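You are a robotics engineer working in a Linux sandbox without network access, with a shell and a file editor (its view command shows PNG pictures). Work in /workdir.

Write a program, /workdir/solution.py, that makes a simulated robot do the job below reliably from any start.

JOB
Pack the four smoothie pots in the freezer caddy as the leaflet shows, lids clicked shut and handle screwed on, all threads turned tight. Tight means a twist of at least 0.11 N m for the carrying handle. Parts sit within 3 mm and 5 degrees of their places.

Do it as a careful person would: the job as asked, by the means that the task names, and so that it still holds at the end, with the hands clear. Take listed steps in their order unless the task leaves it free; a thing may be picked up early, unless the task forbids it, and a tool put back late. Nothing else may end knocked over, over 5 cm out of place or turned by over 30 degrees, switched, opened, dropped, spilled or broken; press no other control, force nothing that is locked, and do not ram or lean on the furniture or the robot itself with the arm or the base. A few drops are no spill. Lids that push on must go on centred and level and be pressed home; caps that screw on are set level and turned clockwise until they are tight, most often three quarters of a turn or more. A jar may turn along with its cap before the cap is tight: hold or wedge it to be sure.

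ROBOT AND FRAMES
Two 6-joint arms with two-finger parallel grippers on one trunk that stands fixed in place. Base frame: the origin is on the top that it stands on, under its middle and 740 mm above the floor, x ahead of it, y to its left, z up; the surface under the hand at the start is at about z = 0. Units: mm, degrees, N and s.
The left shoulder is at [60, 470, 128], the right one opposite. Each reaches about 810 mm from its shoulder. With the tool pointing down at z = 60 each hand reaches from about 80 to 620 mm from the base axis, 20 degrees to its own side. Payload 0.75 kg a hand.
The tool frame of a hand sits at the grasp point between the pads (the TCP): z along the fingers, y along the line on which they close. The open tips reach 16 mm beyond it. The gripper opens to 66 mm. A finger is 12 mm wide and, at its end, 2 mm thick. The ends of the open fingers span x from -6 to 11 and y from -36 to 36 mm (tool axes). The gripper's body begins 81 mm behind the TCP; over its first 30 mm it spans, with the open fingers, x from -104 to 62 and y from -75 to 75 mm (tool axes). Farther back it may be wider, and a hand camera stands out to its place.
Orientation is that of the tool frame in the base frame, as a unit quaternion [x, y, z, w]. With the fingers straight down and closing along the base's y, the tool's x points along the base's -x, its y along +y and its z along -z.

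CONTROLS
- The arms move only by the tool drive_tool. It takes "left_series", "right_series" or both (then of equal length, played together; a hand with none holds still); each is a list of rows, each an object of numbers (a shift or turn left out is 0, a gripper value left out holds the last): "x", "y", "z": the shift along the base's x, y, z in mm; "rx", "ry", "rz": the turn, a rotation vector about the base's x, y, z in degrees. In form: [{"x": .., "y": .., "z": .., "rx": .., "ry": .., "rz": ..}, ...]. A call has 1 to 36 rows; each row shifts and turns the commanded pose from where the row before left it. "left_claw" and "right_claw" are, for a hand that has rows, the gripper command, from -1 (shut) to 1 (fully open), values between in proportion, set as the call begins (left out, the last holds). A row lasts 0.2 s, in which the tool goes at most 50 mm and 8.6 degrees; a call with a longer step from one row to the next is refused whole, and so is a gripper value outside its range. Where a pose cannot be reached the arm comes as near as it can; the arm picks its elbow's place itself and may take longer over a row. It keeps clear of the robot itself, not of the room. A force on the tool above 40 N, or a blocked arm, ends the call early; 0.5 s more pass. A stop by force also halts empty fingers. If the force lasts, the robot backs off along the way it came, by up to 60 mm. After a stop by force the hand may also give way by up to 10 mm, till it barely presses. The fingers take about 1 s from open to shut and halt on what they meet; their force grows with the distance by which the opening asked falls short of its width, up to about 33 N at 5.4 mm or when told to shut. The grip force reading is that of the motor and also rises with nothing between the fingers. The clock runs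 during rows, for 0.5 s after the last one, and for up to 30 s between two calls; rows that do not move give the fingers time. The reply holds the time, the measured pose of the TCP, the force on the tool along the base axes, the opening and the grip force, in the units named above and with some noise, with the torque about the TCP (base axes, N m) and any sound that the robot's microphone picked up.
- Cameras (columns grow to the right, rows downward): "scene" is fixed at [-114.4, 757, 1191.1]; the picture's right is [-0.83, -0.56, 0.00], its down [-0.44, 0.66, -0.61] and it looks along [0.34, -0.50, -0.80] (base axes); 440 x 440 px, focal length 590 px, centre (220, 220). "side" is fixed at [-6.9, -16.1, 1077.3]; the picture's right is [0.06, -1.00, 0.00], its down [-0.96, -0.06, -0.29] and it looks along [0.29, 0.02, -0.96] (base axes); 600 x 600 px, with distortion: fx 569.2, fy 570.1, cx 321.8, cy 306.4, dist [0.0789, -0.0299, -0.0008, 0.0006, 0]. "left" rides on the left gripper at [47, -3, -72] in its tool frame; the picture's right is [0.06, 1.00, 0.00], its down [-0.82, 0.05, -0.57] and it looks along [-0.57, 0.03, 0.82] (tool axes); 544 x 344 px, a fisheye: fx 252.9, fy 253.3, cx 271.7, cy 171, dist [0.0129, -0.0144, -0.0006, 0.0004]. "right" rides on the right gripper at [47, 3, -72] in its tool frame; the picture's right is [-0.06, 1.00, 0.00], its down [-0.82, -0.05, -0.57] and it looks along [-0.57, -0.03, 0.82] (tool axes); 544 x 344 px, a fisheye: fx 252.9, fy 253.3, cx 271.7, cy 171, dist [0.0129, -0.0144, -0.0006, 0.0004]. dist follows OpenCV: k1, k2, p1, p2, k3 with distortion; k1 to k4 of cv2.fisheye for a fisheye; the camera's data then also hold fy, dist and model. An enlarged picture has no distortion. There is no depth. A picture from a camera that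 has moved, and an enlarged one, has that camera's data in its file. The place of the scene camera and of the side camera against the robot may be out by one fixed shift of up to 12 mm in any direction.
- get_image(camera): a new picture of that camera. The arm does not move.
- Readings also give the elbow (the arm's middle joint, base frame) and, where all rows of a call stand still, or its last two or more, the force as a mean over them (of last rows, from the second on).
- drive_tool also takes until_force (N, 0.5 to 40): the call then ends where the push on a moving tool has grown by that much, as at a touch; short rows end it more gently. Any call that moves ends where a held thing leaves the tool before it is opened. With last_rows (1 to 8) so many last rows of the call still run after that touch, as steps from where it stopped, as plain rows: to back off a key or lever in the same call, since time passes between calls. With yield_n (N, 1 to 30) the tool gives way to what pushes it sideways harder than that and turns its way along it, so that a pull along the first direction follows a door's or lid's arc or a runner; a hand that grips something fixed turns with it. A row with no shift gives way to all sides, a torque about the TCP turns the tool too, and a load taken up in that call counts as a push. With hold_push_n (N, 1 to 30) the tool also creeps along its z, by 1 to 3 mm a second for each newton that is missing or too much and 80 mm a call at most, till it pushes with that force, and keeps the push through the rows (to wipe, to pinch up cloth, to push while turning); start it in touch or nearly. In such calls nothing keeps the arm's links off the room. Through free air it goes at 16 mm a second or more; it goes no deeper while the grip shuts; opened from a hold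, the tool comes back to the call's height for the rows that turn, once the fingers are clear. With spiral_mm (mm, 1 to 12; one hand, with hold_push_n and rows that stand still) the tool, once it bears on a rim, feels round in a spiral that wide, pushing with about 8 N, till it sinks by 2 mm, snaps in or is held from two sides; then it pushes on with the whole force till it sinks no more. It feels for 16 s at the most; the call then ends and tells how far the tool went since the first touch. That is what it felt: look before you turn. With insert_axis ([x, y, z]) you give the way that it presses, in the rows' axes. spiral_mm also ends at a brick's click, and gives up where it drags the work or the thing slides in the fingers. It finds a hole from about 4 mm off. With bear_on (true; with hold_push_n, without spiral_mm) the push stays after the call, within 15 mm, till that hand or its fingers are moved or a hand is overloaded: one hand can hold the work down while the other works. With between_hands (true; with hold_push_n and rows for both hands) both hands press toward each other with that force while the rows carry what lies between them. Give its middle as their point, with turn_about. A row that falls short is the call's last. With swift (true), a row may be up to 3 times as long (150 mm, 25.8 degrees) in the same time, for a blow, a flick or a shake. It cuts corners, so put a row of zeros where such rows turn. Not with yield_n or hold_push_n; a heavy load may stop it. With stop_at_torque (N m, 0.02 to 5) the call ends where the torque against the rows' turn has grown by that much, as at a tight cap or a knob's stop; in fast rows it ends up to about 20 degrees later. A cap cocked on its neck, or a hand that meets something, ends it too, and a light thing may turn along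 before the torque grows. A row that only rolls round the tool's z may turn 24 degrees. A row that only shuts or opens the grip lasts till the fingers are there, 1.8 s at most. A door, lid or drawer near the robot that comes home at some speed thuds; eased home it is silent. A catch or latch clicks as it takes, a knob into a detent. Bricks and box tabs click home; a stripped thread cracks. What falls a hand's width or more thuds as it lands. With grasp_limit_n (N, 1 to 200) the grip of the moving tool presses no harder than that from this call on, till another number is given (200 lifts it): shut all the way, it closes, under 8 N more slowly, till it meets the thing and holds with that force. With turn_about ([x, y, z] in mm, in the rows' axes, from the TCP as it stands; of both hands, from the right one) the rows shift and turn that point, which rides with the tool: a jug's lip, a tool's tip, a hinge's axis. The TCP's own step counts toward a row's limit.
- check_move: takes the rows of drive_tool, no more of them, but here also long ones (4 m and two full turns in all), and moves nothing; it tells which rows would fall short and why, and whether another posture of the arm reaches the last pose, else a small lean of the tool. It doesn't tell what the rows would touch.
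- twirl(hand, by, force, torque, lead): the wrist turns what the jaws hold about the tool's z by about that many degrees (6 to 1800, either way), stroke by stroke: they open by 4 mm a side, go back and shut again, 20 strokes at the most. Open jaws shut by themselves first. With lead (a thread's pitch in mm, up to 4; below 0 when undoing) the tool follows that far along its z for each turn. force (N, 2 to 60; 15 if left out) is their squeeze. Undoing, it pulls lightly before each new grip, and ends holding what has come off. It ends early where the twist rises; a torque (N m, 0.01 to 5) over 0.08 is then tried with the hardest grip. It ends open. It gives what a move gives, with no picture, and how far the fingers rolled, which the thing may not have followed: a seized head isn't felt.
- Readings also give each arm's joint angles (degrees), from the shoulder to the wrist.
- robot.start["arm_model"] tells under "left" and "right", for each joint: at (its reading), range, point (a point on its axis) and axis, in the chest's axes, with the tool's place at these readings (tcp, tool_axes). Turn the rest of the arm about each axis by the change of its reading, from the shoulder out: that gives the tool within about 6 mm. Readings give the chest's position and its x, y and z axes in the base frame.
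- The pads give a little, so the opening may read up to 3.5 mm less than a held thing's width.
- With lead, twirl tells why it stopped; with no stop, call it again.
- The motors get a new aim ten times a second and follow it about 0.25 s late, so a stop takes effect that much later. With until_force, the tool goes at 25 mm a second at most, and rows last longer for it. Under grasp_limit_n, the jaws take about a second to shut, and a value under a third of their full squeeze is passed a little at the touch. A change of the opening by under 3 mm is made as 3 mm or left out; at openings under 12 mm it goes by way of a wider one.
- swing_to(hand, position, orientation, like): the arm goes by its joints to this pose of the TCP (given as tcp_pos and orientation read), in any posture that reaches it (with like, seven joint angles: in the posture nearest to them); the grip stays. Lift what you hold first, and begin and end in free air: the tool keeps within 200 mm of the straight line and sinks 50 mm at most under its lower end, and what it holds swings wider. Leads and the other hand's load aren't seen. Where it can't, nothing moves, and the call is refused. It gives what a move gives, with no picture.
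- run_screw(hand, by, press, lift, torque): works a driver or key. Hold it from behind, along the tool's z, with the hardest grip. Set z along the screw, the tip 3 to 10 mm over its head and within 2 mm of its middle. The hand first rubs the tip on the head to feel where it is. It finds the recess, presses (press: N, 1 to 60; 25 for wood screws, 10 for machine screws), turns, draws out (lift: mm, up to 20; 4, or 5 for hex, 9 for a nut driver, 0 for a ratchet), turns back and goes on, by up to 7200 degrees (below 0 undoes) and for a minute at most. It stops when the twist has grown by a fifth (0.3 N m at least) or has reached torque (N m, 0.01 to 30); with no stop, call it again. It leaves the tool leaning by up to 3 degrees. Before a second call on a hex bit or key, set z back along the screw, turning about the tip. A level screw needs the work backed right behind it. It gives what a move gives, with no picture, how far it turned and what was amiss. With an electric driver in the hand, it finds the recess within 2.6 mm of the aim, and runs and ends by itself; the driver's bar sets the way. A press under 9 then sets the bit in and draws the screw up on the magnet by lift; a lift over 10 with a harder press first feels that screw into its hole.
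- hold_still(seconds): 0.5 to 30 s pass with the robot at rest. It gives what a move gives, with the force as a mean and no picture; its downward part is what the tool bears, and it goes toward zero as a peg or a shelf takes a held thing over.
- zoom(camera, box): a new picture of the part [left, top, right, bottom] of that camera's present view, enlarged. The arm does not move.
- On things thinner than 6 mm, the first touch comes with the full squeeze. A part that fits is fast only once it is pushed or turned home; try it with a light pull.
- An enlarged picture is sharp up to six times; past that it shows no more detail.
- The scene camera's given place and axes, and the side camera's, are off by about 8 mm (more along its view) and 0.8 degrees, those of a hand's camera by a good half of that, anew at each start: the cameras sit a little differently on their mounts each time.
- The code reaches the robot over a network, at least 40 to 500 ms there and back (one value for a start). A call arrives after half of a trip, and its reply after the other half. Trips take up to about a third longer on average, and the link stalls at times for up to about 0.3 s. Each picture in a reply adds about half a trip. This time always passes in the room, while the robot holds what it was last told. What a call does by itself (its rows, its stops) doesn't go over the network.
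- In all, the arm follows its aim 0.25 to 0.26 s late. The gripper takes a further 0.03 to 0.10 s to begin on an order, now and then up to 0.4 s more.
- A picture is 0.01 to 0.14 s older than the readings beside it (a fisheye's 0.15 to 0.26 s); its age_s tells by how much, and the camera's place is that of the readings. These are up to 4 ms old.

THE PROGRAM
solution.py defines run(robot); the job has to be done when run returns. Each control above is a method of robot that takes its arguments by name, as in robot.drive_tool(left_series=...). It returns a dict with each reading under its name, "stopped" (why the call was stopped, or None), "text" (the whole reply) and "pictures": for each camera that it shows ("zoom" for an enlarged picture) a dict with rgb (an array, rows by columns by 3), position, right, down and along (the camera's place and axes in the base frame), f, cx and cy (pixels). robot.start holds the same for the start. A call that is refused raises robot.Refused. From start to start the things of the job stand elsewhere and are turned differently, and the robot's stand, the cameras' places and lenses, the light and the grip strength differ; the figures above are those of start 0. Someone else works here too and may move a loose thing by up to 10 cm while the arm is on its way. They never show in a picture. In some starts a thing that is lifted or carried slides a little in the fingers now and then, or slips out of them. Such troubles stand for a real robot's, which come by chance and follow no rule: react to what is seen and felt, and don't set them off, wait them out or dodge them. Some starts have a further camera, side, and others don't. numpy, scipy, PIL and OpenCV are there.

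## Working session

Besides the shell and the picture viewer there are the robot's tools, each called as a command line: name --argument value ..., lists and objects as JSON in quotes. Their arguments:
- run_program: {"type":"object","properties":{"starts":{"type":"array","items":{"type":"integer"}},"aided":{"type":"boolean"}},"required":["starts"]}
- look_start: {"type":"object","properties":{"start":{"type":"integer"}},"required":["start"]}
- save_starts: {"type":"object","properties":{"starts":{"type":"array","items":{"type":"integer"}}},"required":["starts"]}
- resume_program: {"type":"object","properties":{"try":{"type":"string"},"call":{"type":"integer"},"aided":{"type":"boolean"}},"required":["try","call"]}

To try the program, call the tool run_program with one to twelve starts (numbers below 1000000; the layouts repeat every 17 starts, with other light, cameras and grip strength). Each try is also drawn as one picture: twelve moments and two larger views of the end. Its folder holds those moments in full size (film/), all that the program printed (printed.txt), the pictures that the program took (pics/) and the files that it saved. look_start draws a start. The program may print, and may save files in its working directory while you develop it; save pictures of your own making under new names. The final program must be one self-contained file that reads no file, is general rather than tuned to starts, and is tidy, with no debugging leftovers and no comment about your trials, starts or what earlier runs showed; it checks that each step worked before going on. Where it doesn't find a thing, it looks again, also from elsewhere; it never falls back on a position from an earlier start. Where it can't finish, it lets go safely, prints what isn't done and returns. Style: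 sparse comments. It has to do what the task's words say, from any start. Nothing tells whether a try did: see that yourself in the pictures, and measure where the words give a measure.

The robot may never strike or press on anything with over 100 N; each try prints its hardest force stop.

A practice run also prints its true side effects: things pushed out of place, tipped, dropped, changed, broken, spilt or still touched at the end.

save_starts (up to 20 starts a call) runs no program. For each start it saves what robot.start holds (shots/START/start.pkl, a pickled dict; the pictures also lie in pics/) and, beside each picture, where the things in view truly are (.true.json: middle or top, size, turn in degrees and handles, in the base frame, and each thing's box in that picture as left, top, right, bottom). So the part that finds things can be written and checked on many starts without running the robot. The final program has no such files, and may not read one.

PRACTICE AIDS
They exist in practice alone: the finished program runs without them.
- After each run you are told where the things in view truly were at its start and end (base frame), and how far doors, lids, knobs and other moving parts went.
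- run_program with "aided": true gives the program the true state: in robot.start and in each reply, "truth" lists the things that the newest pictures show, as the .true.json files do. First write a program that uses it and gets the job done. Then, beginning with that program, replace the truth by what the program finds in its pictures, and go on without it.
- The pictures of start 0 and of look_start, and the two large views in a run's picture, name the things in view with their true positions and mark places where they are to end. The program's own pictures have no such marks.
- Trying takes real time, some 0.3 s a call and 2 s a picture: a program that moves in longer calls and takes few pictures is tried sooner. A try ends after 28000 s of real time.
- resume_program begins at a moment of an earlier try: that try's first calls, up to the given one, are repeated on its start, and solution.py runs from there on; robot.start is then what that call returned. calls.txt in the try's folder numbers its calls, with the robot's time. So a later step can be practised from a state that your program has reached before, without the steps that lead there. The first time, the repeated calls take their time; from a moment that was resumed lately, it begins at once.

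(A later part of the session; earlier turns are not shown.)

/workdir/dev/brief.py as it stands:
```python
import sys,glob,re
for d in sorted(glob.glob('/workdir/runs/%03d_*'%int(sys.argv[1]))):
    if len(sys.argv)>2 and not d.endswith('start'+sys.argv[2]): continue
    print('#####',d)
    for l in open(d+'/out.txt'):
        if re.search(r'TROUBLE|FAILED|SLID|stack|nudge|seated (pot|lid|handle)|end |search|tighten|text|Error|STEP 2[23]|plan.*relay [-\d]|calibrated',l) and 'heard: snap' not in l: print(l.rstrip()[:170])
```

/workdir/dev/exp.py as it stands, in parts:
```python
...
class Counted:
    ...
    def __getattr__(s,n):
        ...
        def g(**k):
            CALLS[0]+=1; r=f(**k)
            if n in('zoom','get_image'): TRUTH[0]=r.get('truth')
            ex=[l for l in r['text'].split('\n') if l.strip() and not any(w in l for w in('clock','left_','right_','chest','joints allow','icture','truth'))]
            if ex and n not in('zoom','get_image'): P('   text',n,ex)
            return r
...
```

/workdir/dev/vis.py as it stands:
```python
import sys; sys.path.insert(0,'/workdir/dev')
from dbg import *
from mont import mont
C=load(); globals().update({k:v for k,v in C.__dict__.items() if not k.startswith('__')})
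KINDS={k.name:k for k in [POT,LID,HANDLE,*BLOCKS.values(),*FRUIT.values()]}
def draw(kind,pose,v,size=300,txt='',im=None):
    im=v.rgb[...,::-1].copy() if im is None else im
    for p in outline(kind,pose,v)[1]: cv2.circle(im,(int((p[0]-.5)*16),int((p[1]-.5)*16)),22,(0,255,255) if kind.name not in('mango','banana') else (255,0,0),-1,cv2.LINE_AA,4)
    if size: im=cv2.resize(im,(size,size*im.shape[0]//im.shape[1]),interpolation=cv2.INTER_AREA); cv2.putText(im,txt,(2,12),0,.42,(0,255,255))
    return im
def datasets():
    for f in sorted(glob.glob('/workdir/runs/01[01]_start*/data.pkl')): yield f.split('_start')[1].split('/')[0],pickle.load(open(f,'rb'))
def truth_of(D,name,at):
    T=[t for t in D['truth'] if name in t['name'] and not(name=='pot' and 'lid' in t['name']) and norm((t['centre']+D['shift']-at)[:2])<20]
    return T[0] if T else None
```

```bash
cd /workdir; for s in 51 52 53 54 55 56 57 58 59 60 61 62; do echo "## $s"; grep -E "TROUBLE|FAILED|SLID|^ *[0-9]+ end |search|text" runs/041_start$s/out.txt | grep -v "heard: snap" | cut -c1-170; done
```

```text
## 51
 530    text drive_tool ['stopped in row 3 (right hand): the held thing left the tool; the commanded pose is now the measured one']
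 530 TROUBLE the right arm was stopped: stopped in row 3 (right hand): the held thing left the tool; the commanded pose is now the measured one
 545 TROUBLE the strawberry is no longer where it was
 559 search strawberry on_top [(array([ 400., -231.]), 0.67), (array([ 410., -253.]), 0.0), (array([ 322., -113.]), 0.0)]
 910    text drive_tool ['stopped in row 7 (left hand): the torque grew by the amount asked; the commanded pose is now the measured one']
 926 end []
## 52
 953    text drive_tool ['stopped in row 13 (right hand): the torque grew by the amount asked; the commanded pose is now the measured one']
 973 end []
## 53
 629 TROUBLE the fingers do not get round the mango
1112    text drive_tool ['stopped in row 11 (left hand): the torque grew by the amount asked; the commanded pose is now the measured one']
1127 end []
## 54
 526    text drive_tool ['stopped in row 3 (left hand): the held thing left the tool; the commanded pose is now the measured one']
 526 TROUBLE the left arm was stopped: stopped in row 3 (left hand): the held thing left the tool; the commanded pose is now the measured one
 956    text drive_tool ['stopped in row 10 (left hand): the torque grew by the amount asked; the commanded pose is now the measured one']
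 976 end []
## 55
 273   SLID [ 0.33  0.74 -2.28 -0.    0.    0.  ]
 273   SLID [ 0.74  1.43 -2.97  0.   -0.   -0.  ]
 464   SLID [ 0.07  0.18 -4.41  0.    0.    0.  ]
 464   SLID [ 0.45  0.51 -5.56 -0.   -0.   -0.  ]
 596    text drive_tool ['stopped in row 4 (left hand): the held thing left the tool; the commanded pose is now the measured one']
 596 TROUBLE the left arm was stopped: stopped in row 4 (left hand): the held thing left the tool; the commanded pose is now the measured one
 948    text drive_tool ['stopped in row 9 (left hand): the torque grew by the amount asked; the commanded pose is now the measured one']
 967 end []
## 56
 560   SLID [ 0.24  0.58 -2.7   0.   -0.   -0.  ]
 640 TROUBLE the right hand can't be lined up with the caddy
 700   SLID [ 0.17  0.   -1.51 -0.   -0.    0.  ]
 700   SLID [ 0.42  0.65 -2.45  0.   -0.    0.  ]
1330    text drive_tool ['stopped in row 8 (left hand): the torque grew by the amount asked; the commanded pose is now the measured one']
1345 end []
## 57
 237 search spinach block on_top [(array([ 166., -303.]), 0.68), (array([ 366., -307.]), 0.05), (array([ 196., -229.]), 0.0)]
 527    text drive_tool ['stopped in row 4 (right hand): the held thing left the tool; the commanded pose is now the measured one']
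 527 TROUBLE the right arm was stopped: stopped in row 4 (right hand): the held thing left the tool; the commanded pose is now the measured one
 910    text drive_tool ['stopped in row 10 (right hand): the torque grew by the amount asked; the commanded pose is now the measured one']
 931 end []
## 58
 180   SLID [ 0.18 -0.14 -4.26  0.5   0.6  -0.01]
 250   SLID [ 0.28  0.29 -2.71 -0.    0.    0.  ]
 250   SLID [ 0.73  0.7  -3.49  0.   -0.01 -0.  ]
 495   SLID [ 0.19  0.22 -2.72  0.   -0.   -0.  ]
 565    text drive_tool ['stopped in row 3 (right hand): the held thing left the tool; the commanded pose is now the measured one']
 565 TROUBLE the right arm was stopped: stopped in row 3 (right hand): the held thing left the tool; the commanded pose is now the measured one
 924    text drive_tool ['stopped in row 6 (right hand): the torque grew by the amount asked; the commanded pose is now the measured one']
 941 end []
## 59
 189   SLID [ 1.76 -1.    0.36 -3.03 -4.35 -0.04]
 189   SLID [ 0.21 -0.25 -1.32 -1.46 -1.62 -0.07]
 745 TROUBLE the lid is not in its place
 938    text drive_tool ['stopped in row 20 (left hand): the torque grew by the amount asked; the commanded pose is now the measured one']
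 960 end []
## 60
 279 TROUBLE the carrot block is no longer where it was
 293 search carrot block on_top [(array([432., -48.]), 0.7), (array([448., -82.]), 0.05), (array([442.,  -8.]), 0.04)]
 963    text drive_tool ['stopped in row 6 (left hand): the torque grew by the amount asked; the commanded pose is now the measured one']
 981 end []
## 61
 252   SLID [ 0.24 -0.2  -5.67  0.    0.   -0.  ]
 252   SLID [ 0.83 -0.71 -6.83  0.01  0.    0.  ]
 983    text drive_tool ['stopped in row 12 (left hand): the torque grew by the amount asked; the commanded pose is now the measured one']
 998 end []
## 62
  11    text drive_tool ['stops so far: 1, the hardest at 40 N', 'stopped in row 17 (left hand): the force on the tool passed its limit at 40 N (the readings are from aft
  11 TROUBLE the left arm was stopped: stopped in row 17 (left hand): the force on the tool passed its limit at 40 N (the readings are from after the stop); the commanded
  12    text drive_tool ['stops so far: 1, the hardest at 40 N']
  13    text drive_tool ['stops so far: 1, the hardest at 40 N']
  14    text drive_tool ['stops so far: 1, the hardest at 40 N']
  15    text swing_to ['stops so far: 1, the hardest at 40 N']
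  16    text drive_tool ['stops so far: 2, the hardest at 40 N', 'stopped in row 3 (left hand): the force on the tool passed its limit at 40 N (the readings are from afte
  16 TROUBLE the left arm was stopped: stopped in row 3 (left hand): the force on the tool passed its limit at 40 N (the readings are from after the stop); the commanded 
  17    text drive_tool ['stops so far: 2, the hardest at 40 N']
  18    text drive_tool ['stops so far: 2, the hardest at 40 N']
  19    text drive_tool ['stops so far: 2, the hardest at 40 N']
  20    text swing_to ['stops so far: 2, the hardest at 40 N']
  21    text drive_tool ['stops so far: 2, the hardest at 40 N']
  22    text drive_tool ['stops so far: 2, the hardest at 40 N']
  23    text drive_tool ['stops so far: 2, the hardest at 40 N']
  24    text drive_tool ['stops so far: 2, the hardest at 40 N']
  26    text drive_tool ['stops so far: 2, the hardest at 40 N']
  28    text drive_tool ['stops so far: 2, the hardest at 40 N']
  30    text drive_tool ['stops so far: 2, the hardest at 40 N']
  32    text drive_tool ['stops so far: 2, the hardest at 40 N']
  34    text drive_tool ['stops so far: 2, the hardest at 40 N']
  36    text drive_tool ['stops so far: 2, the hardest at 40 N']
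  38    text drive_tool ['stops so far: 2, the hardest at 40 N']
  39    text drive_tool ['stops so far: 2, the hardest at 40 N']
  41    text drive_tool ['stops so far: 2, the hardest at 40 N']
  43    text drive_tool ['stops so far: 2, the hardest at 40 N']
  45    text drive_tool ['stops so far: 2, the hardest at 40 N']
  47    text drive_tool ['stops so far: 2, the hardest at 40 N']
  49    text drive_tool ['stops so far: 2, the hardest at 40 N']
  51    text drive_tool ['stops so far: 2, the hardest at 40 N']
  53    text drive_tool ['stops so far: 2, the hardest at 40 N']
  55    text drive_tool ['stops so far: 2, the hardest at 40 N']
  57    text drive_tool ['stops so far: 2, the hardest at 40 N']
  58    text drive_tool ['stops so far: 2, the hardest at 40 N']
  59    text drive_tool ['stops so far: 2, the hardest at 40 N']
  61    text drive_tool ['stops so far: 2, the hardest at 40 N']
  63    text drive_tool ['stops so far: 2, the hardest at 40 N']
  65    text drive_tool ['stops so far: 2, the hardest at 40 N']
  67    text drive_tool ['stops so far: 2, the hardest at 40 N']
  68    text drive_tool ['stops so far: 2, the hardest at 40 N']
  70    text drive_tool ['stops so far: 2, the hardest at 40 N']
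  72    text drive_tool ['stops so far: 2, the hardest at 40 N']
  74    text drive_tool ['stops so far: 2, the hardest at 40 N']
  75    text drive_tool ['stops so far: 2, the hardest at 40 N']
  76    text drive_tool ['stops so far: 2, the hardest at 40 N']
  77    text drive_tool ['stops so far: 2, the hardest at 40 N']
  79    text drive_tool ['stops so far: 2, the hardest at 40 N']
  81    text drive_tool ['stops so far: 2, the hardest at 40 N']
  83    text drive_tool ['stops so far: 2, the hardest at 40 N']
  85    text drive_tool ['stops so far: 2, the hardest at 40 N']
  86    text drive_tool ['stops so far: 2, the hardest at 40 N']
  87    text drive_tool ['stops so far: 2, the hardest at 40 N']
  89    text drive_tool ['stops so far: 2, the hardest at 40 N']
  91    text drive_tool ['stops so far: 2, the hardest at 40 N']
  93    text drive_tool ['stops so far: 2, the hardest at 40 N']
  94    text drive_tool ['stops so far: 2, the hardest at 40 N']
  96    text drive_tool ['stops so far: 2, the hardest at 40 N']
  98    text drive_tool ['stops so far: 2, the hardest at 40 N']
 100    text drive_tool ['stops so far: 2, the hardest at 40 N']
 102    text drive_tool ['stops so far: 2, the hardest at 40 N']
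 104    text drive_tool ['stops so far: 2, the hardest at 40 N']
 106    text drive_tool ['stops so far: 2, the hardest at 40 N']
 108    text drive_tool ['stops so far: 2, the hardest at 40 N']
 110    text drive_tool ['stops so far: 2, the hardest at 40 N']
 112    text drive_tool ['stops so far: 2, the hardest at 40 N']
 114    text drive_tool ['stops so far: 2, the hardest at 40 N']
 116    text drive_tool ['stops so far: 2, the hardest at 40 N']
 117    text drive_tool ['stops so far: 2, the hardest at 40 N']
 118    text drive_tool ['stops so far: 2, the hardest at 40 N']
 119    text drive_tool ['stops so far: 2, the hardest at 40 N']
 120    text drive_tool ['stops so far: 2, the hardest at 40 N']
 121    text drive_tool ['stops so far: 2, the hardest at 40 N']
 122    text drive_tool ['stops so far: 2, the hardest at 40 N']
 123    text drive_tool ['stops so far: 2, the hardest at 40 N']
 124    text drive_tool ['stops so far: 2, the hardest at 40 N']
 125    text drive_tool ['stops so far: 2, the hardest at 40 N']
 127    text drive_tool ['stops so far: 2, the hardest at 40 N']
 128    text drive_tool ['stops so far: 2, the hardest at 40 N']
 130    text drive_tool ['stops so far: 2, the hardest at 40 N']
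 131    text drive_tool ['stops so far: 2, the hardest at 40 N']
 132    text drive_tool ['stops so far: 2, the hardest at 40 N']
 133    text drive_tool ['stops so far: 2, the hardest at 40 N']
 135    text drive_tool ['stops so far: 2, the hardest at 40 N']
 136    text drive_tool ['stops so far: 2, the hardest at 40 N']
 137    text drive_tool ['stops so far: 2, the hardest at 40 N']
 138    text drive_tool ['stops so far: 2, the hardest at 40 N']
 139    text drive_tool ['stops so far: 2, the hardest at 40 N']
 140    text drive_tool ['stops so far: 2, the hardest at 40 N']
 142    text drive_tool ['stops so far: 2, the hardest at 40 N']
 143    text drive_tool ['stops so far: 2, the hardest at 40 N']
 144    text drive_tool ['stops so far: 2, the hardest at 40 N']
 145    text drive_tool ['stops so far: 2, the hardest at 40 N']
 146    text drive_tool ['stops so far: 2, the hardest at 40 N']
 147    text drive_tool ['stops so far: 2, the hardest at 40 N']
 148    text drive_tool ['stops so far: 2, the hardest at 40 N']
 149    text drive_tool ['stops so far: 2, the hardest at 40 N']
 150    text drive_tool ['stops so far: 2, the hardest at 40 N']
 152    text drive_tool ['stops so far: 2, the hardest at 40 N']
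 154    text drive_tool ['stops so far: 2, the hardest at 40 N']
 156    text drive_tool ['stops so far: 2, the hardest at 40 N']
 157    text drive_tool ['stops so far: 2, the hardest at 40 N']
 159    text drive_tool ['stops so far: 2, the hardest at 40 N']
 160    text drive_tool ['stops so far: 2, the hardest at 40 N']
 161    text drive_tool ['stops so far: 2, the hardest at 40 N']
 162    text drive_tool ['stops so far: 2, the hardest at 40 N']
 163    text drive_tool ['stops so far: 2, the hardest at 40 N']
 164    text drive_tool ['stops so far: 2, the hardest at 40 N']
 165    text drive_tool ['stops so far: 2, the hardest at 40 N']
 167    text drive_tool ['stops so far: 2, the hardest at 40 N']
 168    text drive_tool ['stops so far: 2, the hardest at 40 N']
 169    text drive_tool ['stops so far: 2, the hardest at 40 N']
 171    text drive_tool ['stops so far: 2, the hardest at 40 N']
 172    text drive_tool ['stops so far: 2, the hardest at 40 N']
 173    text drive_tool ['stops so far: 2, the hardest at 40 N']
 174    text drive_tool ['stops so far: 2, the hardest at 40 N']
 176    text drive_tool ['stops so far: 2, the hardest at 40 N']
 177    text drive_tool ['stops so far: 2, the hardest at 40 N']
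 178    text drive_tool ['stops so far: 2, the hardest at 40 N']
 179    text drive_tool ['stops so far: 2, the hardest at 40 N']
 181    text drive_tool ['stops so far: 2, the hardest at 40 N']
 182    text drive_tool ['stops so far: 2, the hardest at 40 N']
 183    text drive_tool ['stops so far: 2, the hardest at 40 N']
 184    text drive_tool ['stops so far: 2, the hardest at 40 N']
 185    text drive_tool ['stops so far: 2, the hardest at 40 N']
 186    text drive_tool ['stops so far: 2, the hardest at 40 N']
 187    text drive_tool ['stops so far: 2, the hardest at 40 N']
 188    text drive_tool ['stops so far: 2, the hardest at 40 N']
 189    text drive_tool ['stops so far: 2, the hardest at 40 N']
 190    text drive_tool ['stops so far: 2, the hardest at 40 N']
 192    text drive_tool ['stops so far: 2, the hardest at 40 N']
 193    text drive_tool ['stops so far: 2, the hardest at 40 N']
 195    text drive_tool ['stops so far: 2, the hardest at 40 N']
 197    text drive_tool ['stops so far: 2, the hardest at 40 N']
 199    text drive_tool ['stops so far: 2, the hardest at 40 N']
 200    text drive_tool ['stops so far: 2, the hardest at 40 N']
 201    text drive_tool ['stops so far: 2, the hardest at 40 N']
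 202    text drive_tool ['stops so far: 2, the hardest at 40 N']
 203    text drive_tool ['stops so far: 2, the hardest at 40 N']
 204    text drive_tool ['stops so far: 2, the hardest at 40 N']
 206    text drive_tool ['stops so far: 2, the hardest at 40 N']
 207    text drive_tool ['stops so far: 2, the hardest at 40 N']
 208    text drive_tool ['stops so far: 2, the hardest at 40 N']
 210    text drive_tool ['stops so far: 2, the hardest at 40 N']
 211    text drive_tool ['stops so far: 2, the hardest at 40 N']
 213    text drive_tool ['stops so far: 2, the hardest at 40 N']
 214    text drive_tool ['stops so far: 2, the hardest at 40 N']
 215    text drive_tool ['stops so far: 2, the hardest at 40 N']
 217    text drive_tool ['stops so far: 2, the hardest at 40 N']
 218    text drive_tool ['stops so far: 2, the hardest at 40 N']
 220    text drive_tool ['stops so far: 2, the hardest at 40 N']
 221    text drive_tool ['stops so far: 2, the hardest at 40 N']
 222    text drive_tool ['stops so far: 2, the hardest at 40 N']
 223    text drive_tool ['stops so far: 2, the hardest at 40 N']
 224    text drive_tool ['stops so far: 2, the hardest at 40 N']
 225    text drive_tool ['stops so far: 2, the hardest at 40 N']
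< truncated lines 224-708 >
...t drive_tool ['stops so far: 2, the hardest at 40 N']
 836    text drive_tool ['stops so far: 2, the hardest at 40 N']
 837    text drive_tool ['stops so far: 2, the hardest at 40 N']
 838    text drive_tool ['stops so far: 2, the hardest at 40 N']
 839    text drive_tool ['stops so far: 2, the hardest at 40 N']
 840    text drive_tool ['stops so far: 2, the hardest at 40 N']
 841    text drive_tool ['stops so far: 2, the hardest at 40 N']
 842    text drive_tool ['stops so far: 2, the hardest at 40 N']
 844    text drive_tool ['stops so far: 2, the hardest at 40 N']
 846    text drive_tool ['stops so far: 2, the hardest at 40 N']
 847    text drive_tool ['stops so far: 2, the hardest at 40 N']
 848    text drive_tool ['stops so far: 2, the hardest at 40 N']
 849    text drive_tool ['stops so far: 2, the hardest at 40 N']
 851    text drive_tool ['stops so far: 2, the hardest at 40 N']
 852    text drive_tool ['stops so far: 2, the hardest at 40 N']
 853    text drive_tool ['stops so far: 2, the hardest at 40 N']
 854    text drive_tool ['stops so far: 2, the hardest at 40 N']
 855    text drive_tool ['stops so far: 2, the hardest at 40 N']
 856    text drive_tool ['stops so far: 2, the hardest at 40 N']
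 857    text drive_tool ['stops so far: 2, the hardest at 40 N']
 858    text drive_tool ['stops so far: 2, the hardest at 40 N']
 859    text drive_tool ['stops so far: 2, the hardest at 40 N']
 861    text drive_tool ['stops so far: 2, the hardest at 40 N']
 862    text drive_tool ['stops so far: 2, the hardest at 40 N']
 863    text drive_tool ['stops so far: 2, the hardest at 40 N']
 865    text drive_tool ['stops so far: 2, the hardest at 40 N']
 866    text drive_tool ['stops so far: 2, the hardest at 40 N']
 868    text drive_tool ['stops so far: 2, the hardest at 40 N']
 869    text drive_tool ['stops so far: 2, the hardest at 40 N']
 870    text drive_tool ['stops so far: 2, the hardest at 40 N']
 871    text drive_tool ['stops so far: 2, the hardest at 40 N']
 872    text drive_tool ['stops so far: 2, the hardest at 40 N']
 873    text drive_tool ['stops so far: 2, the hardest at 40 N']
 875    text drive_tool ['stops so far: 2, the hardest at 40 N']
 876    text drive_tool ['stops so far: 2, the hardest at 40 N']
 877    text drive_tool ['stops so far: 2, the hardest at 40 N']
 878    text drive_tool ['stops so far: 2, the hardest at 40 N']
 879    text drive_tool ['stops so far: 2, the hardest at 40 N']
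 881    text drive_tool ['stops so far: 2, the hardest at 40 N']
 882    text drive_tool ['stops so far: 2, the hardest at 40 N']
 883    text drive_tool ['stops so far: 2, the hardest at 40 N']
 885    text drive_tool ['stops so far: 2, the hardest at 40 N']
 887    text drive_tool ['stops so far: 2, the hardest at 40 N']
 889    text drive_tool ['stops so far: 2, the hardest at 40 N']
 890    text drive_tool ['stops so far: 2, the hardest at 40 N']
 891    text drive_tool ['stops so far: 2, the hardest at 40 N']
 892    text drive_tool ['stops so far: 2, the hardest at 40 N']
 893    text drive_tool ['stops so far: 2, the hardest at 40 N']
 894    text drive_tool ['stops so far: 2, the hardest at 40 N']
 896    text drive_tool ['stops so far: 2, the hardest at 40 N']
 897    text drive_tool ['stops so far: 2, the hardest at 40 N']
 898    text drive_tool ['stops so far: 2, the hardest at 40 N']
 900    text drive_tool ['stops so far: 2, the hardest at 40 N']
 901    text drive_tool ['stops so far: 2, the hardest at 40 N']
 902    text drive_tool ['stops so far: 2, the hardest at 40 N']
 903    text drive_tool ['stops so far: 2, the hardest at 40 N']
 904    text drive_tool ['stops so far: 2, the hardest at 40 N']
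 906    text drive_tool ['stops so far: 2, the hardest at 40 N']
 908    text drive_tool ['stops so far: 2, the hardest at 40 N']
 909    text drive_tool ['stops so far: 2, the hardest at 40 N']
 910    text drive_tool ['stops so far: 2, the hardest at 40 N']
 911    text drive_tool ['stops so far: 2, the hardest at 40 N']
 912    text drive_tool ['stops so far: 2, the hardest at 40 N']
 913    text drive_tool ['stops so far: 2, the hardest at 40 N']
 915    text drive_tool ['stops so far: 2, the hardest at 40 N']
 916    text drive_tool ['stops so far: 2, the hardest at 40 N']
 917    text drive_tool ['stops so far: 2, the hardest at 40 N']
 918    text drive_tool ['stops so far: 2, the hardest at 40 N']
 920    text drive_tool ['stops so far: 2, the hardest at 40 N']
 921    text drive_tool ['stops so far: 2, the hardest at 40 N']
 923    text drive_tool ['stops so far: 2, the hardest at 40 N']
 925    text drive_tool ['stops so far: 2, the hardest at 40 N']
 927    text drive_tool ['stops so far: 2, the hardest at 40 N']
 928    text drive_tool ['stops so far: 2, the hardest at 40 N']
 929    text drive_tool ['stops so far: 2, the hardest at 40 N']
 930    text drive_tool ['stops so far: 2, the hardest at 40 N']
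 931    text drive_tool ['stops so far: 2, the hardest at 40 N']
 932    text drive_tool ['stops so far: 2, the hardest at 40 N']
 934    text drive_tool ['stops so far: 2, the hardest at 40 N']
 935    text drive_tool ['stops so far: 2, the hardest at 40 N']
 936    text drive_tool ['stops so far: 2, the hardest at 40 N']
 938    text drive_tool ['stops so far: 2, the hardest at 40 N']
 939    text drive_tool ['stops so far: 2, the hardest at 40 N']
 940    text drive_tool ['stops so far: 2, the hardest at 40 N']
 942    text drive_tool ['stops so far: 2, the hardest at 40 N']
 943    text drive_tool ['stops so far: 2, the hardest at 40 N']
 944    text drive_tool ['stops so far: 2, the hardest at 40 N']
 945    text drive_tool ['stops so far: 2, the hardest at 40 N']
 946    text drive_tool ['stops so far: 2, the hardest at 40 N']
 947    text drive_tool ['stops so far: 2, the hardest at 40 N']
 948    text drive_tool ['stops so far: 2, the hardest at 40 N']
 950    text drive_tool ['stops so far: 2, the hardest at 40 N']
 951    text drive_tool ['stops so far: 2, the hardest at 40 N']
 952    text drive_tool ['stops so far: 2, the hardest at 40 N']
 953    text drive_tool ['stops so far: 2, the hardest at 40 N']
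 954    text drive_tool ['stops so far: 2, the hardest at 40 N']
 955    text drive_tool ['stops so far: 2, the hardest at 40 N']
 957    text drive_tool ['stops so far: 2, the hardest at 40 N']
 958    text drive_tool ['stops so far: 2, the hardest at 40 N']
 959    text drive_tool ['stops so far: 2, the hardest at 40 N']
 961    text drive_tool ['stops so far: 2, the hardest at 40 N']
 963    text drive_tool ['stops so far: 2, the hardest at 40 N']
 965    text drive_tool ['stops so far: 2, the hardest at 40 N']
 966    text drive_tool ['stops so far: 2, the hardest at 40 N']
 967    text drive_tool ['stops so far: 2, the hardest at 40 N']
 968    text drive_tool ['stops so far: 2, the hardest at 40 N']
 969    text drive_tool ['stops so far: 2, the hardest at 40 N']
 970    text drive_tool ['stops so far: 2, the hardest at 40 N']
 971    text drive_tool ['stops so far: 2, the hardest at 40 N']
 972    text drive_tool ['stops so far: 2, the hardest at 40 N']
 974    text drive_tool ['stops so far: 2, the hardest at 40 N']
 975    text drive_tool ['stops so far: 2, the hardest at 40 N']
 976    text drive_tool ['stops so far: 2, the hardest at 40 N']
 977    text drive_tool ['stops so far: 2, the hardest at 40 N']
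 979    text drive_tool ['stops so far: 2, the hardest at 40 N']
 980    text drive_tool ['stops so far: 2, the hardest at 40 N']
 981    text drive_tool ['stops so far: 2, the hardest at 40 N']
 982    text drive_tool ['stops so far: 2, the hardest at 40 N']
 983    text drive_tool ['stops so far: 2, the hardest at 40 N']
 984    text drive_tool ['stops so far: 2, the hardest at 40 N']
 985    text drive_tool ['stops so far: 2, the hardest at 40 N']
 986    text drive_tool ['stops so far: 2, the hardest at 40 N']
 988    text drive_tool ['stops so far: 2, the hardest at 40 N']
 990    text drive_tool ['stops so far: 2, the hardest at 40 N']
 991    text drive_tool ['stops so far: 2, the hardest at 40 N']
 993    text drive_tool ['stops so far: 2, the hardest at 40 N']
 994    text drive_tool ['stops so far: 2, the hardest at 40 N']
 995    text drive_tool ['stops so far: 2, the hardest at 40 N']
 996    text drive_tool ['stops so far: 2, the hardest at 40 N']
 997    text drive_tool ['stops so far: 2, the hardest at 40 N']
 998    text drive_tool ['stops so far: 2, the hardest at 40 N']
 999    text drive_tool ['stops so far: 2, the hardest at 40 N']
1000    text drive_tool ['stops so far: 2, the hardest at 40 N']
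1001    text drive_tool ['stops so far: 2, the hardest at 40 N']
1003    text drive_tool ['stops so far: 2, the hardest at 40 N']
1004    text drive_tool ['stops so far: 2, the hardest at 40 N']
1005    text drive_tool ['stops so far: 2, the hardest at 40 N']
1007    text drive_tool ['stops so far: 2, the hardest at 40 N']
1009    text drive_tool ['stops so far: 2, the hardest at 40 N']
1010    text drive_tool ['stops so far: 2, the hardest at 40 N']
1011    text drive_tool ['stops so far: 2, the hardest at 40 N']
1012    text drive_tool ['stops so far: 2, the hardest at 40 N']
1013    text drive_tool ['stops so far: 2, the hardest at 40 N']
1014    text drive_tool ['stops so far: 2, the hardest at 40 N']
1015    text drive_tool ['stops so far: 2, the hardest at 40 N']
1017    text drive_tool ['stops so far: 2, the hardest at 40 N']
1018    text drive_tool ['stops so far: 2, the hardest at 40 N']
1019    text drive_tool ['stops so far: 2, the hardest at 40 N']
1020    text drive_tool ['stops so far: 2, the hardest at 40 N']
1021    text drive_tool ['stops so far: 2, the hardest at 40 N']
1022    text drive_tool ['stops so far: 2, the hardest at 40 N']
1023    text drive_tool ['stops so far: 2, the hardest at 40 N']
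1024    text drive_tool ['stops so far: 2, the hardest at 40 N']
1026    text drive_tool ['stops so far: 2, the hardest at 40 N']
1027    text drive_tool ['stops so far: 2, the hardest at 40 N']
1028    text drive_tool ['stops so far: 2, the hardest at 40 N']
1030    text drive_tool ['stops so far: 2, the hardest at 40 N']
1031    text drive_tool ['stops so far: 2, the hardest at 40 N']
1032    text drive_tool ['stops so far: 2, the hardest at 40 N']
1033    text drive_tool ['stops so far: 2, the hardest at 40 N']
1034    text drive_tool ['stops so far: 2, the hardest at 40 N']
1035    text drive_tool ['stops so far: 2, the hardest at 40 N']
1036    text drive_tool ['stops so far: 2, the hardest at 40 N']
1037    text drive_tool ['stops so far: 2, the hardest at 40 N']
1038    text drive_tool ['stops so far: 2, the hardest at 40 N']
1039    text drive_tool ['stops so far: 2, the hardest at 40 N']
1040    text drive_tool ['stops so far: 2, the hardest at 40 N']
1041    text drive_tool ['stops so far: 2, the hardest at 40 N']
1042    text drive_tool ['stops so far: 2, the hardest at 40 N']
1043    text drive_tool ['stops so far: 2, the hardest at 40 N']
1045    text drive_tool ['stops so far: 2, the hardest at 40 N']
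1046    text drive_tool ['stops so far: 2, the hardest at 40 N']
1047    text drive_tool ['stops so far: 2, the hardest at 40 N']
1048    text drive_tool ['stops so far: 2, the hardest at 40 N']
1049    text drive_tool ['stops so far: 2, the hardest at 40 N']
1050    text drive_tool ['stops so far: 2, the hardest at 40 N']
1051    text drive_tool ['stops so far: 2, the hardest at 40 N']
1052    text drive_tool ['stops so far: 2, the hardest at 40 N']
1053    text drive_tool ['stops so far: 2, the hardest at 40 N']
1054    text drive_tool ['stops so far: 2, the hardest at 40 N']
1055    text drive_tool ['stops so far: 2, the hardest at 40 N']
1056    text drive_tool ['stops so far: 2, the hardest at 40 N']
1057    text drive_tool ['stops so far: 2, the hardest at 40 N']
1058    text drive_tool ['stops so far: 2, the hardest at 40 N']
1059    text drive_tool ['stops so far: 2, the hardest at 40 N']
1060    text drive_tool ['stops so far: 2, the hardest at 40 N']
1062    text drive_tool ['stops so far: 2, the hardest at 40 N']
1063    text drive_tool ['stops so far: 2, the hardest at 40 N']
1064    text drive_tool ['stops so far: 2, the hardest at 40 N']
1065    text drive_tool ['stops so far: 2, the hardest at 40 N']
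1066    text drive_tool ['stops so far: 2, the hardest at 40 N']
1067    text drive_tool ['stops so far: 2, the hardest at 40 N']
1068    text drive_tool ['stops so far: 2, the hardest at 40 N']
1069    text drive_tool ['stops so far: 2, the hardest at 40 N']
1070    text drive_tool ['stops so far: 2, the hardest at 40 N']
1071    text drive_tool ['stops so far: 2, the hardest at 40 N']
1072    text drive_tool ['stops so far: 2, the hardest at 40 N']
1073    text drive_tool ['stops so far: 2, the hardest at 40 N']
1074    text drive_tool ['stops so far: 2, the hardest at 40 N']
1075    text drive_tool ['stops so far: 2, the hardest at 40 N']
1077    text drive_tool ['stops so far: 2, the hardest at 40 N']
1078    text drive_tool ['stops so far: 2, the hardest at 40 N']
1079    text drive_tool ['stops so far: 2, the hardest at 40 N']
1080    text drive_tool ['stops so far: 2, the hardest at 40 N']
1081    text drive_tool ['stops so far: 2, the hardest at 40 N']
1082    text drive_tool ['stops so far: 2, the hardest at 40 N']
1083    text drive_tool ['stops so far: 2, the hardest at 40 N']
1084    text drive_tool ['stops so far: 2, the hardest at 40 N']
1085    text drive_tool ['stops so far: 2, the hardest at 40 N']
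1086    text drive_tool ['stops so far: 2, the hardest at 40 N', 'stopped in row 6 (right hand): the torque grew by the amount asked; the commanded pose is now the measur
1087    text drive_tool ['stops so far: 2, the hardest at 40 N']
1088    text drive_tool ['stops so far: 2, the hardest at 40 N']
1089    text drive_tool ['stops so far: 2, the hardest at 40 N']
1090    text drive_tool ['stops so far: 2, the hardest at 40 N']
1091    text drive_tool ['stops so far: 2, the hardest at 40 N']
1092    text drive_tool ['stops so far: 2, the hardest at 40 N']
1093    text drive_tool ['stops so far: 2, the hardest at 40 N']
1094    text drive_tool ['stops so far: 2, the hardest at 40 N']
1095    text drive_tool ['stops so far: 2, the hardest at 40 N']
1096    text drive_tool ['stops so far: 2, the hardest at 40 N']
1097    text drive_tool ['stops so far: 2, the hardest at 40 N']
1098    text swing_to ['stops so far: 2, the hardest at 40 N']
1099    text drive_tool ['stops so far: 2, the hardest at 40 N']
1100    text drive_tool ['stops so far: 2, the hardest at 40 N']
1102    text drive_tool ['stops so far: 2, the hardest at 40 N']
1103    text drive_tool ['stops so far: 2, the hardest at 40 N']
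1104    text drive_tool ['stops so far: 2, the hardest at 40 N']
1105    text drive_tool ['stops so far: 2, the hardest at 40 N']
1106    text drive_tool ['stops so far: 2, the hardest at 40 N']
1106 end []
```

```bash
cd /workdir; sed -i "s/for w in('clock','left_'/for w in('stops so far','clock','left_'/" dev/exp.py; sed -i "s/and 'heard: snap' not in l:/and 'heard: snap' not in l and 'stops so far' not in l:/" dev/brief.py; grep -v "text.*stops so far: ., the hardest at 40 N'\]" runs/041_start62/out.txt > /tmp/o; cp /tmp/o runs/041_start62/out.txt; head -12 runs/041_start62/out.txt | cut -c1-420; grep -E "TROUBLE|search" runs/041_start62/out.txt | cut -c1-150; head -22 runs/041_start62/calls.txt | cut -c1-200; head -12 runs/041_start62/trace.txt; ls runs/041_start62/film runs/041_start62/pics | head -30
```

```text
   0 === STEP 0 calibrating the arms t=0 real 0
   6 caddy spotted 0.83 [381.93 -41.16  -1.  ]
  11    text drive_tool ['stops so far: 1, the hardest at 40 N', 'stopped in row 17 (left hand): the force on the tool passed its limit at 40 N (the readings are from after the stop); the commanded pose is now the measured one']
  11 TROUBLE the left arm was stopped: stopped in row 17 (left hand): the force on the tool passed its limit at 40 N (the readings are from after the stop); the commanded pose is now the measured one
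  16    text drive_tool ['stops so far: 2, the hardest at 40 N', 'stopped in row 3 (left hand): the force on the tool passed its limit at 40 N (the readings are from after the stop); the commanded pose is now the measured one']
  16 TROUBLE the left arm was stopped: stopped in row 3 (left hand): the force on the tool passed its limit at 40 N (the readings are from after the stop); the commanded pose is now the measured one
  25 caddy spotted 0.83 [383.44 -43.69  -2.79]
  50 calibrated [0.38 0.66 1.37 0.16 1.54 1.1  0.36 0.7  0.73 0.47 1.17 0.45] [374.32 -40.52   0.  ]
  50 === STEP 1 finding the parts t=94 real 85
  99 stock [('handle', array([244., 207.])), ('lid', array([349., 312.])), ('lid', array([247., 345.])), ('lid', array([178., 141.])), ('lid', array([124., 267.])), ('spinach block', array([ 295., -240.])), ('carrot block', array([ 475., -198.])), ('raspberry block', array([ 244., -324.])), ('blueberry block', array([ 484., -342.])), ('banana', array([ 436., -273.])), ('mango', array([ 193., -216.])), ('strawberry', 
 101   inspect handle 0.77 [280.2  197.8   23.09] tilt 82.7 #1
 103   inspect pot 0.87 [424.19 226.35  37.76] tilt 0.1 #2
  11 TROUBLE the left arm was stopped: stopped in row 17 (left hand): the force on the tool passed its limit at 40 N (the readings are from after the 
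  16 TROUBLE the left arm was stopped: stopped in row 3 (left hand): the force on the tool passed its limit at 40 N (the readings are from after the s
 651 TROUBLE the right arm was stopped: stopped in row 3 (right hand): the held thing left the tool; the commanded pose is now the measured one
1 0.9 s swing_to
2 4.5 s drive_tool
3 5.4 s swing_to
4 8.1 s drive_tool
5 10.7 s drive_tool
6 11.3 s get_image
7 14.1 s drive_tool
8 14.7 s zoom
9 17.8 s drive_tool
10 18.4 s zoom
11 22.5 s drive_tool
12 23.4 s drive_tool
13 24.2 s drive_tool
14 25.3 s drive_tool
15 26.1 s swing_to
16 27.4 s drive_tool
17 28.2 s drive_tool
18 29.1 s drive_tool
19 30.1 s drive_tool
20 31.0 s swing_to
21 33.1 s drive_tool
22 37.2 s drive_tool
l 54.472 31.36 45.384 0.189 104.108 54.5 27.776 -26.914 115.515 0.0 91.447 -0.026 27.576 -28.363 115.525 0.0 91.597 -0.176 28.024 -27.288 115.466 0.122 91.37 0.2 -1.0 -1.0 1.0 0.0 1.0 -1.0 -1.7 0.0 -4.0
r 41.213 10.173 77.657 0.106 92.683 41.1 27.742 -26.929 115.531 0.002 91.446 -0.056 27.542 -28.378 115.541 0.002 91.596 -0.206 27.591 -27.082 115.234 0.091 91.506 -0.1 -1.0 -1.0 1.0 0.0 1.0 -1.0 5.6 1.0 5.1
l 28.024 -27.288 115.466 0.122 91.37 0.2 62.033 -8.745 100.65 -0.003 73.143 -0.03 62.208 -8.752 99.845 -0.003 72.798 -0.23 61.419 -8.741 100.77 0.21 73.001 -0.7 1.0 1.0 -1.0 0.0 -1.0 -1.0 -1.0 3.6 -3.3
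l 61.447 -8.747 100.793 0.213 73.055 -0.762 57.483 26.968 59.883 0.078 79.197 -0.363 57.289 26.767 59.052 -0.122 79.354 -0.175 57.667 26.187 60.887 -0.012 78.794 -0.1 -1.0 1.0 -1.0 -1.0 1.0 1.0 -10.8 14.5 -9.4
l 57.66 26.166 60.846 0.075 78.837 -0.143 64.605 42.508 35.487 -9.398 94.487 50.41 64.893 42.383 34.534 -9.578 94.744 50.539 64.766 42.588 35.805 -9.312 94.214 50.6 1.0 1.0 -1.0 -1.0 1.0 1.0 7.8 -17.2 5.6
l 51.621 42.5 32.99 8.008 94.887 -41.4 51.5 37.049 35.951 8.304 91.426 -41.931 51.249 34.363 35.872 8.504 91.176 -42.044 51.606 37.759 34.686 8.104 92.109 -41.8 -1.0 -1.0 1.0 1.0 -1.0 -1.0 16.8 -18.8 11.8
l 51.606 37.759 34.686 8.104 92.109 -41.8 27.776 -26.914 115.515 0.0 91.447 -0.026 27.502 -28.361 115.564 -0.179 91.716 0.049 27.991 -26.903 115.065 -0.108 91.681 0.2 -1.0 -1.0 1.0 -1.0 1.0 1.0 6.3 -3.4 3.2
r 27.591 -27.082 115.234 0.091 91.506 -0.1 27.742 -26.929 115.531 0.002 91.446 -0.056 27.958 -26.853 115.607 -0.198 91.19 0.098 27.792 -27.078 115.81 -0.008 91.287 -0.1 1.0 1.0 1.0 -1.0 -1.0 1.0 0.6 1.6 0.1
l 27.991 -26.903 115.065 -0.108 91.681 0.2 62.033 -8.745 100.65 -0.003 73.143 -0.03 62.254 -8.7 99.721 0.047 72.741 -0.195 62.269 -8.481 100.501 -0.016 72.991 0.1 1.0 1.0 -1.0 0.0 -1.0 -1.0 4.8 -8.2 5.4
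l 62.27 -8.451 100.519 -0.071 72.991 0.023 57.492 27.71 58.668 0.077 79.669 -0.36 57.146 27.501 57.773 0.332 79.878 -0.553 57.301 27.495 59.196 0.2 79.499 -0.6 -1.0 1.0 -1.0 1.0 1.0 -1.0 1.7 -2.6 0.3
l 57.292 27.501 59.204 0.211 79.474 -0.659 64.574 43.879 32.951 -9.41 95.63 50.183 64.763 43.661 31.953 -9.577 95.888 50.219 64.609 42.422 35.294 -9.296 94.478 50.4 1.0 1.0 -1.0 -1.0 1.0 1.0 -10.2 20.3 -10.9
l 64.62 42.595 34.95 -9.23 94.638 50.35 46.709 34.996 52.038 16.626 81.868 -56.896 46.402 32.206 52.148 16.843 81.604 -57.058 46.54 34.812 52.43 16.71 81.724 -56.8 -1.0 -1.0 1.0 1.0 -1.0 -1.0 15.9 -16.8 7.1
runs/041_start62/film:
00_0s.png
01_54s.png
02_108s.png
03_169s.png
04_294s.png
05_452s.png
06_688s.png
07_848s.png
08_1042s.png
09_1285s.png
10_1578s.png
11_1920s.png

runs/041_start62/pics:
000_left.json
000_left.png
000_right.json
000_right.png
000_scene.json
000_scene.png
000_side.json
000_side.png
008_left.json
008_left.png
010_zoom.json
010_zoom.png
013_zoom.json
013_zoom.png
031_left.json
```

```bash
cd /workdir; grep -E "caddy|STEP|TROUBLE" runs/041_start59/out.txt | awk '/STEP|TROUBLE/{print;next}{s=$0; gsub(/[\[\]]/," "); if ($5*$5+$6*$6>25) print s}' | cut -c1-140; echo; awk '$1>=700 && $1<=790' runs/041_start59/out.txt | cut -c1-170
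```

```text
   0 === STEP 0 calibrating the arms t=0 real 0
   6 caddy spotted 0.79 [366.86  61.88   5.23]
  31 === STEP 1 finding the parts t=61 real 62
  88 === STEP 2 pot in the green well t=167 real 190
 121 === STEP 3 pot in the orange well t=216 real 244
 158 === STEP 4 pot in the pink well t=271 real 307
 209 === STEP 5 pot in the purple well t=345 real 383
 248 === STEP 6 spinach block in its pot t=409 real 447
 295 === STEP 7 carrot block in its pot t=484 real 518
 327 === STEP 8 raspberry block in its pot t=540 real 567
 417 === STEP 9 blueberry block in its pot t=681 real 694
 448 === STEP 10 banana in its pot t=732 real 740
 481 === STEP 11 mango in its pot t=787 real 788
 522 === STEP 12 strawberry in its pot t=856 real 848
 569 === STEP 13 kiwi in its pot t=929 real 955
 609 === STEP 14 lid on the green pot t=990 real 1008
 640 === STEP 15 that lid clicked shut t=1041 real 1057
 647 === STEP 16 lid on the orange pot t=1054 real 1069
 672 === STEP 17 that lid clicked shut t=1097 real 1113
 679 === STEP 18 lid on the pink pot t=1111 real 1127
 705 === STEP 19 that lid clicked shut t=1150 real 1164
 711 === STEP 20 lid on the purple pot t=1162 real 1177
 745 TROUBLE the lid is not in its place
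 786 === STEP 21 that lid clicked shut t=1276 real 1286
 795 === STEP 22 handle on the stud t=1292 real 1302
 873 === STEP 23 handle turned tight t=1426 real 1420
 911   caddy 103 122 [ 3.33 -3.74 -0.3   0.02 -0.02 -0.16]

 705   caddy 247 306 [0.06 0.18 0.27 0.14 0.1  0.02]
 705   seated lid 0.92 [-0.42  0.74  0.16] tilt 0.7 yaw 0.0 left 0 #138
 705 === STEP 19 that lid clicked shut t=1150 real 1164
 709   press 8 [ 0.13  0.28 -0.68] [ 3.8 -6.6 15.6] []
 710    text drive_tool ['heard: snap']
 710   press 13 [-0.14  0.3  -1.51] [  7.6 -11.5  22.3] ['snap']
 711 === STEP 20 lid on the purple pot t=1162 real 1177
 713   inspect lid 0.98 [221.9  487.46   5.54] tilt 0.6 #139
 715   inspect lid 0.84 [222.13 487.16   4.86] tilt 1.6 #140
 715 plan lid direct 7.5477338240292084 ('left', 0) relay 8.325090804279808 ('left', 40, array([175.  ,  70.  ,   6.15]), np.float64(0.00011459665254114654))
 718   above 0.98 [-0.61 -0.49  0.38 -0.   -0.01 -0.24] #141
 723   gripped [ 0.27  0.68 -0.21  0.32 -0.52 -0.26] w 58.4 [ -7.01 -20.38 154.92   0.99  47.   -28.9 ]
 724   reference 0.95 [-0.15  0.21 -0.06 -0.36 -0.07 -0.04] #142
 728   in hand 0.84 w 58.4 [ 0.08  0.01  0.05 -0.31  0.23 -0.02] #143
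 728   caddy 90 99 [ 0.08 -0.04  0.29  0.13 -0.06  0.01]
 728   load at [-2.07  2.01 21.23]
 734   in hand 0.92 w 58.4 [ 0.07  0.02  0.04 -0.24  0.46 -0.04] #144
 734   caddy 90 97 [-0.19 -0.12  0.17  0.1  -0.03  0.  ]
 734   load at [-0.93  0.81  6.67]
 738   in hand 0.92 w 58.4 [ 0.1   0.01  0.06 -0.26  0.38 -0.03] #145
 738   caddy 90 95 [-0.02  0.09  0.3   0.11 -0.02 -0.01]
 738   load at [-0.1   0.78  7.4 ]
 738   lined up [-0.78  0.06  0.25 -0.62 -0.02  0.34] [57.95 39.14 55.32  0.19 86.94 11.32]
 745   caddy 175 223 [ 0.57  0.12  0.14  0.16 -0.01  0.04]
 745   seated lid 0.8 [2.14 2.31 3.62] tilt 6.3 yaw -0.2 left 0 #146
 745 TROUBLE the lid is not in its place
 751   caddy 235 282 [-0.11  0.35  0.29  0.06  0.17 -0.01]
 753   caddy 175 224 [-0.01 -0.14  0.37  0.16  0.06  0.02]
 753   seated lid 0.82 [2.13 2.26 3.69] tilt 6.5 yaw -0.2 left 0 #147
 755   inspect lid 0.96 [338.65  12.48  80.51] tilt 8.1 #148
 757   inspect lid 0.86 [338.44  12.47  79.83] tilt 6.7 #149
 757 plan lid direct 2.779043371064584 ('left', 8) relay inf False
 759   above 0.91 [-0.54  0.05  0.12  0.06 -0.    0.02] #150
 765   gripped [-0.2   0.02 -0.71 -0.31 -0.18  0.05] w 58.1 [57.31 38.09 58.1   1.8  83.01  6.7 ]
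 766   reference 0.9 [-0.07  0.15 -0.04 -0.43  0.78  0.02] #151
 769   in hand 0.84 w 58.1 [-0.03  0.03 -0.02 -0.3   1.09  0.01] #152
 769   caddy 110 114 [-0.37 -0.19  0.    0.04 -0.06 -0.04]
 769   load at [-0.41  1.34 22.37]
 775   in hand 0.8 w 58.1 [-0.03  0.02 -0.02 -0.5   0.9  -0.  ] #153
 775   caddy 94 103 [-0.11 -0.28  0.23  0.03 -0.01 -0.01]
 775   load at [-0.04  1.02  7.87]
 779   in hand 0.79 w 58.1 [-0.05  0.04 -0.03 -0.49  0.87  0.02] #154
 779   caddy 93 99 [ 0.07  0.12  0.29  0.05 -0.01  0.02]
 779   load at [0.43 0.36 8.13]
 779   lined up [-0.32  0.32 -0.47  0.46  0.2   0.48] [57.72 30.95 69.84  1.15 70.97 -9.31]
 786   caddy 176 223 [ 0.27  0.23  0.26  0.19 -0.01  0.04]
 786   seated lid 0.88 [-0.82 -0.55  0.92] tilt 0.3 yaw 0.1 left 8 #155
 786 === STEP 21 that lid clicked shut t=1276 real 1286
```

```bash
cd /workdir; grep -E "stack|seated (mango|carrot)|nudge" runs/041_start52/out.txt | cut -c1-170; sed -n '/STEP 11/,/STEP 12/p' runs/041_start52/out.txt | tail -12 | cut -c1-170;  sed -n '/STEP 16/,/STEP 18/p' runs/041_start52/out.txt | tail -14 | cut -c1-170
```

```text
 278   stack 0.6 [-0.85  0.09 -0.45  0.37]
 313   seated carrot block 0.97 [-0.07  2.47  0.01] tilt 0.2 yaw -0.6 right 0 #57
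 313   stack 2.8 [-0.07  0.76 -0.15  2.77]
 313   nudge carrot block [ 0.11 -2.39  0.  ] on top 0.5 right 26 1 1 z [ 0.  0. -1.]
 331   seated carrot block 0.97 [0.73 0.18 0.04] tilt 0.2 yaw -0.7 right 0 #58
 331   stack 0.8 [0.13 0.55 0.66 0.48]
 376   stack 1.3 [ 0.05 -0.32 -1.07  0.24]
 405   stack 0.7 [ 0.    0.82 -0.26  0.2 ]
 447   stack 2.6 [-0.86  0.08 -0.66  0.35 -2.57 -0.21]
 447   nudge banana [ 1.19 -0.03  0.  ] on top 2.1 right 36 1 -1 z [ 0.01  0.28 -0.96]
 467   stack 2.2 [-0.61 -0.17  1.27 -0.55 -0.52 -1.83]
 511   seated mango 0.65 [-1.54 -0.58 -0.09] tilt 0.4 yaw 0.4 right 0 #96
 511   stack 2.0 [ 0.05  0.56  0.6   0.46 -1.28 -0.24]
 558   stack 7.4 [-0.01 -0.18 -1.06  0.43 -3.84 -6.29]
 558   nudge strawberry [2.78 6.71 0.  ] side 4.1 right 36 -1 1 z [-0.08 -0.19 -0.98]
 589   stack 5.5 [ 0.22  0.57  0.18  3.76 -1.93 -1.28]
 589   nudge strawberry [2.1  5.04 0.  ] side 0.8 right 36 -1 1 z [ 0.  0. -1.]
 610   stack 3.8 [0.2  0.57 0.2  3.76 0.13 3.58]
 610   nudge strawberry [-0.07 -3.38  0.  ] on top 0.8 right 36 -1 -1 z [ 0.  0. -1.]
 625   stack 1.5 [0.38 0.4  1.19 0.98 1.35 0.39]
 662   stack 0.6 [ 0.04  0.35 -0.41 -0.06 -0.48  0.05]
 496   caddy 86 105 [ 0.24 -0.14  0.21  0.1   0.04  0.  ]
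 496   load at [0.07 0.11 1.11]
 504   in hand 0.71 w 21.1 [-0.09  0.03 -0.03 -0.    0.    0.  ] #95
 504   caddy 83 100 [ 0.13  0.21 -0.03  0.1  -0.02 -0.03]
 504   load at [-0.47 -0.07  1.05]
 504   lined up [ 0.1  -0.37 -1.05 -0.28  0.01  0.1 ] [ 49.79  37.38  62.67  -0.15  78.46 -38.62]
 511   caddy 202 207 [-0.37 -0.16 -0.07  0.27 -0.08  0.  ]
 511   under carrot block 0.96 [0.6  0.46]
 511   under pot 0.66 [0.05 0.56]
 511   seated mango 0.65 [-1.54 -0.58 -0.09] tilt 0.4 yaw 0.4 right 0 #96
 511   stack 2.0 [ 0.05  0.56  0.6   0.46 -1.28 -0.24]
 511 === STEP 12 strawberry in its pot t=1073 real 1088
 717   in hand 0.54 w 58.3 [ 0.07  0.02  0.08  0.2   1.02 -0.14] #128
 717   caddy 86 93 [ 0.34 -0.21  0.2  -0.06  0.12  0.02]
 717   load at [ 1.12 -0.63 21.67]
 719   in hand 0.58 w 58.3 [-0.   -0.08  0.04  0.3   1.19 -0.18] #129
 719   caddy 80 84 [ 0.32  0.08 -0.11 -0.15  0.1  -0.01]
 719   load at [0.03 0.43 7.35]
 719   lined up [-0.53 -0.1   0.24  0.48 -0.47  0.08] [49.26 19.79 92.16  0.35 41.81  3.2 ]
 726   caddy 199 238 [-0.62  0.15  0.02 -0.07  0.15  0.03]
 726   seated lid 0.83 [-0.38  0.24  0.8 ] tilt 0.5 yaw -0.0 right 24 #130
 726 === STEP 17 that lid clicked shut t=1516 real 1443
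 730   press 8 [-1.02 -0.48 -1.41] [ 6.8  9.1 17. ] []
 731    text drive_tool ['heard: snap']
 731   press 13 [-1.39 -1.14 -2.49] [-0.2  0.  17.2] ['snap']
 732 === STEP 18 lid on the pink pot t=1531 real 1456
```

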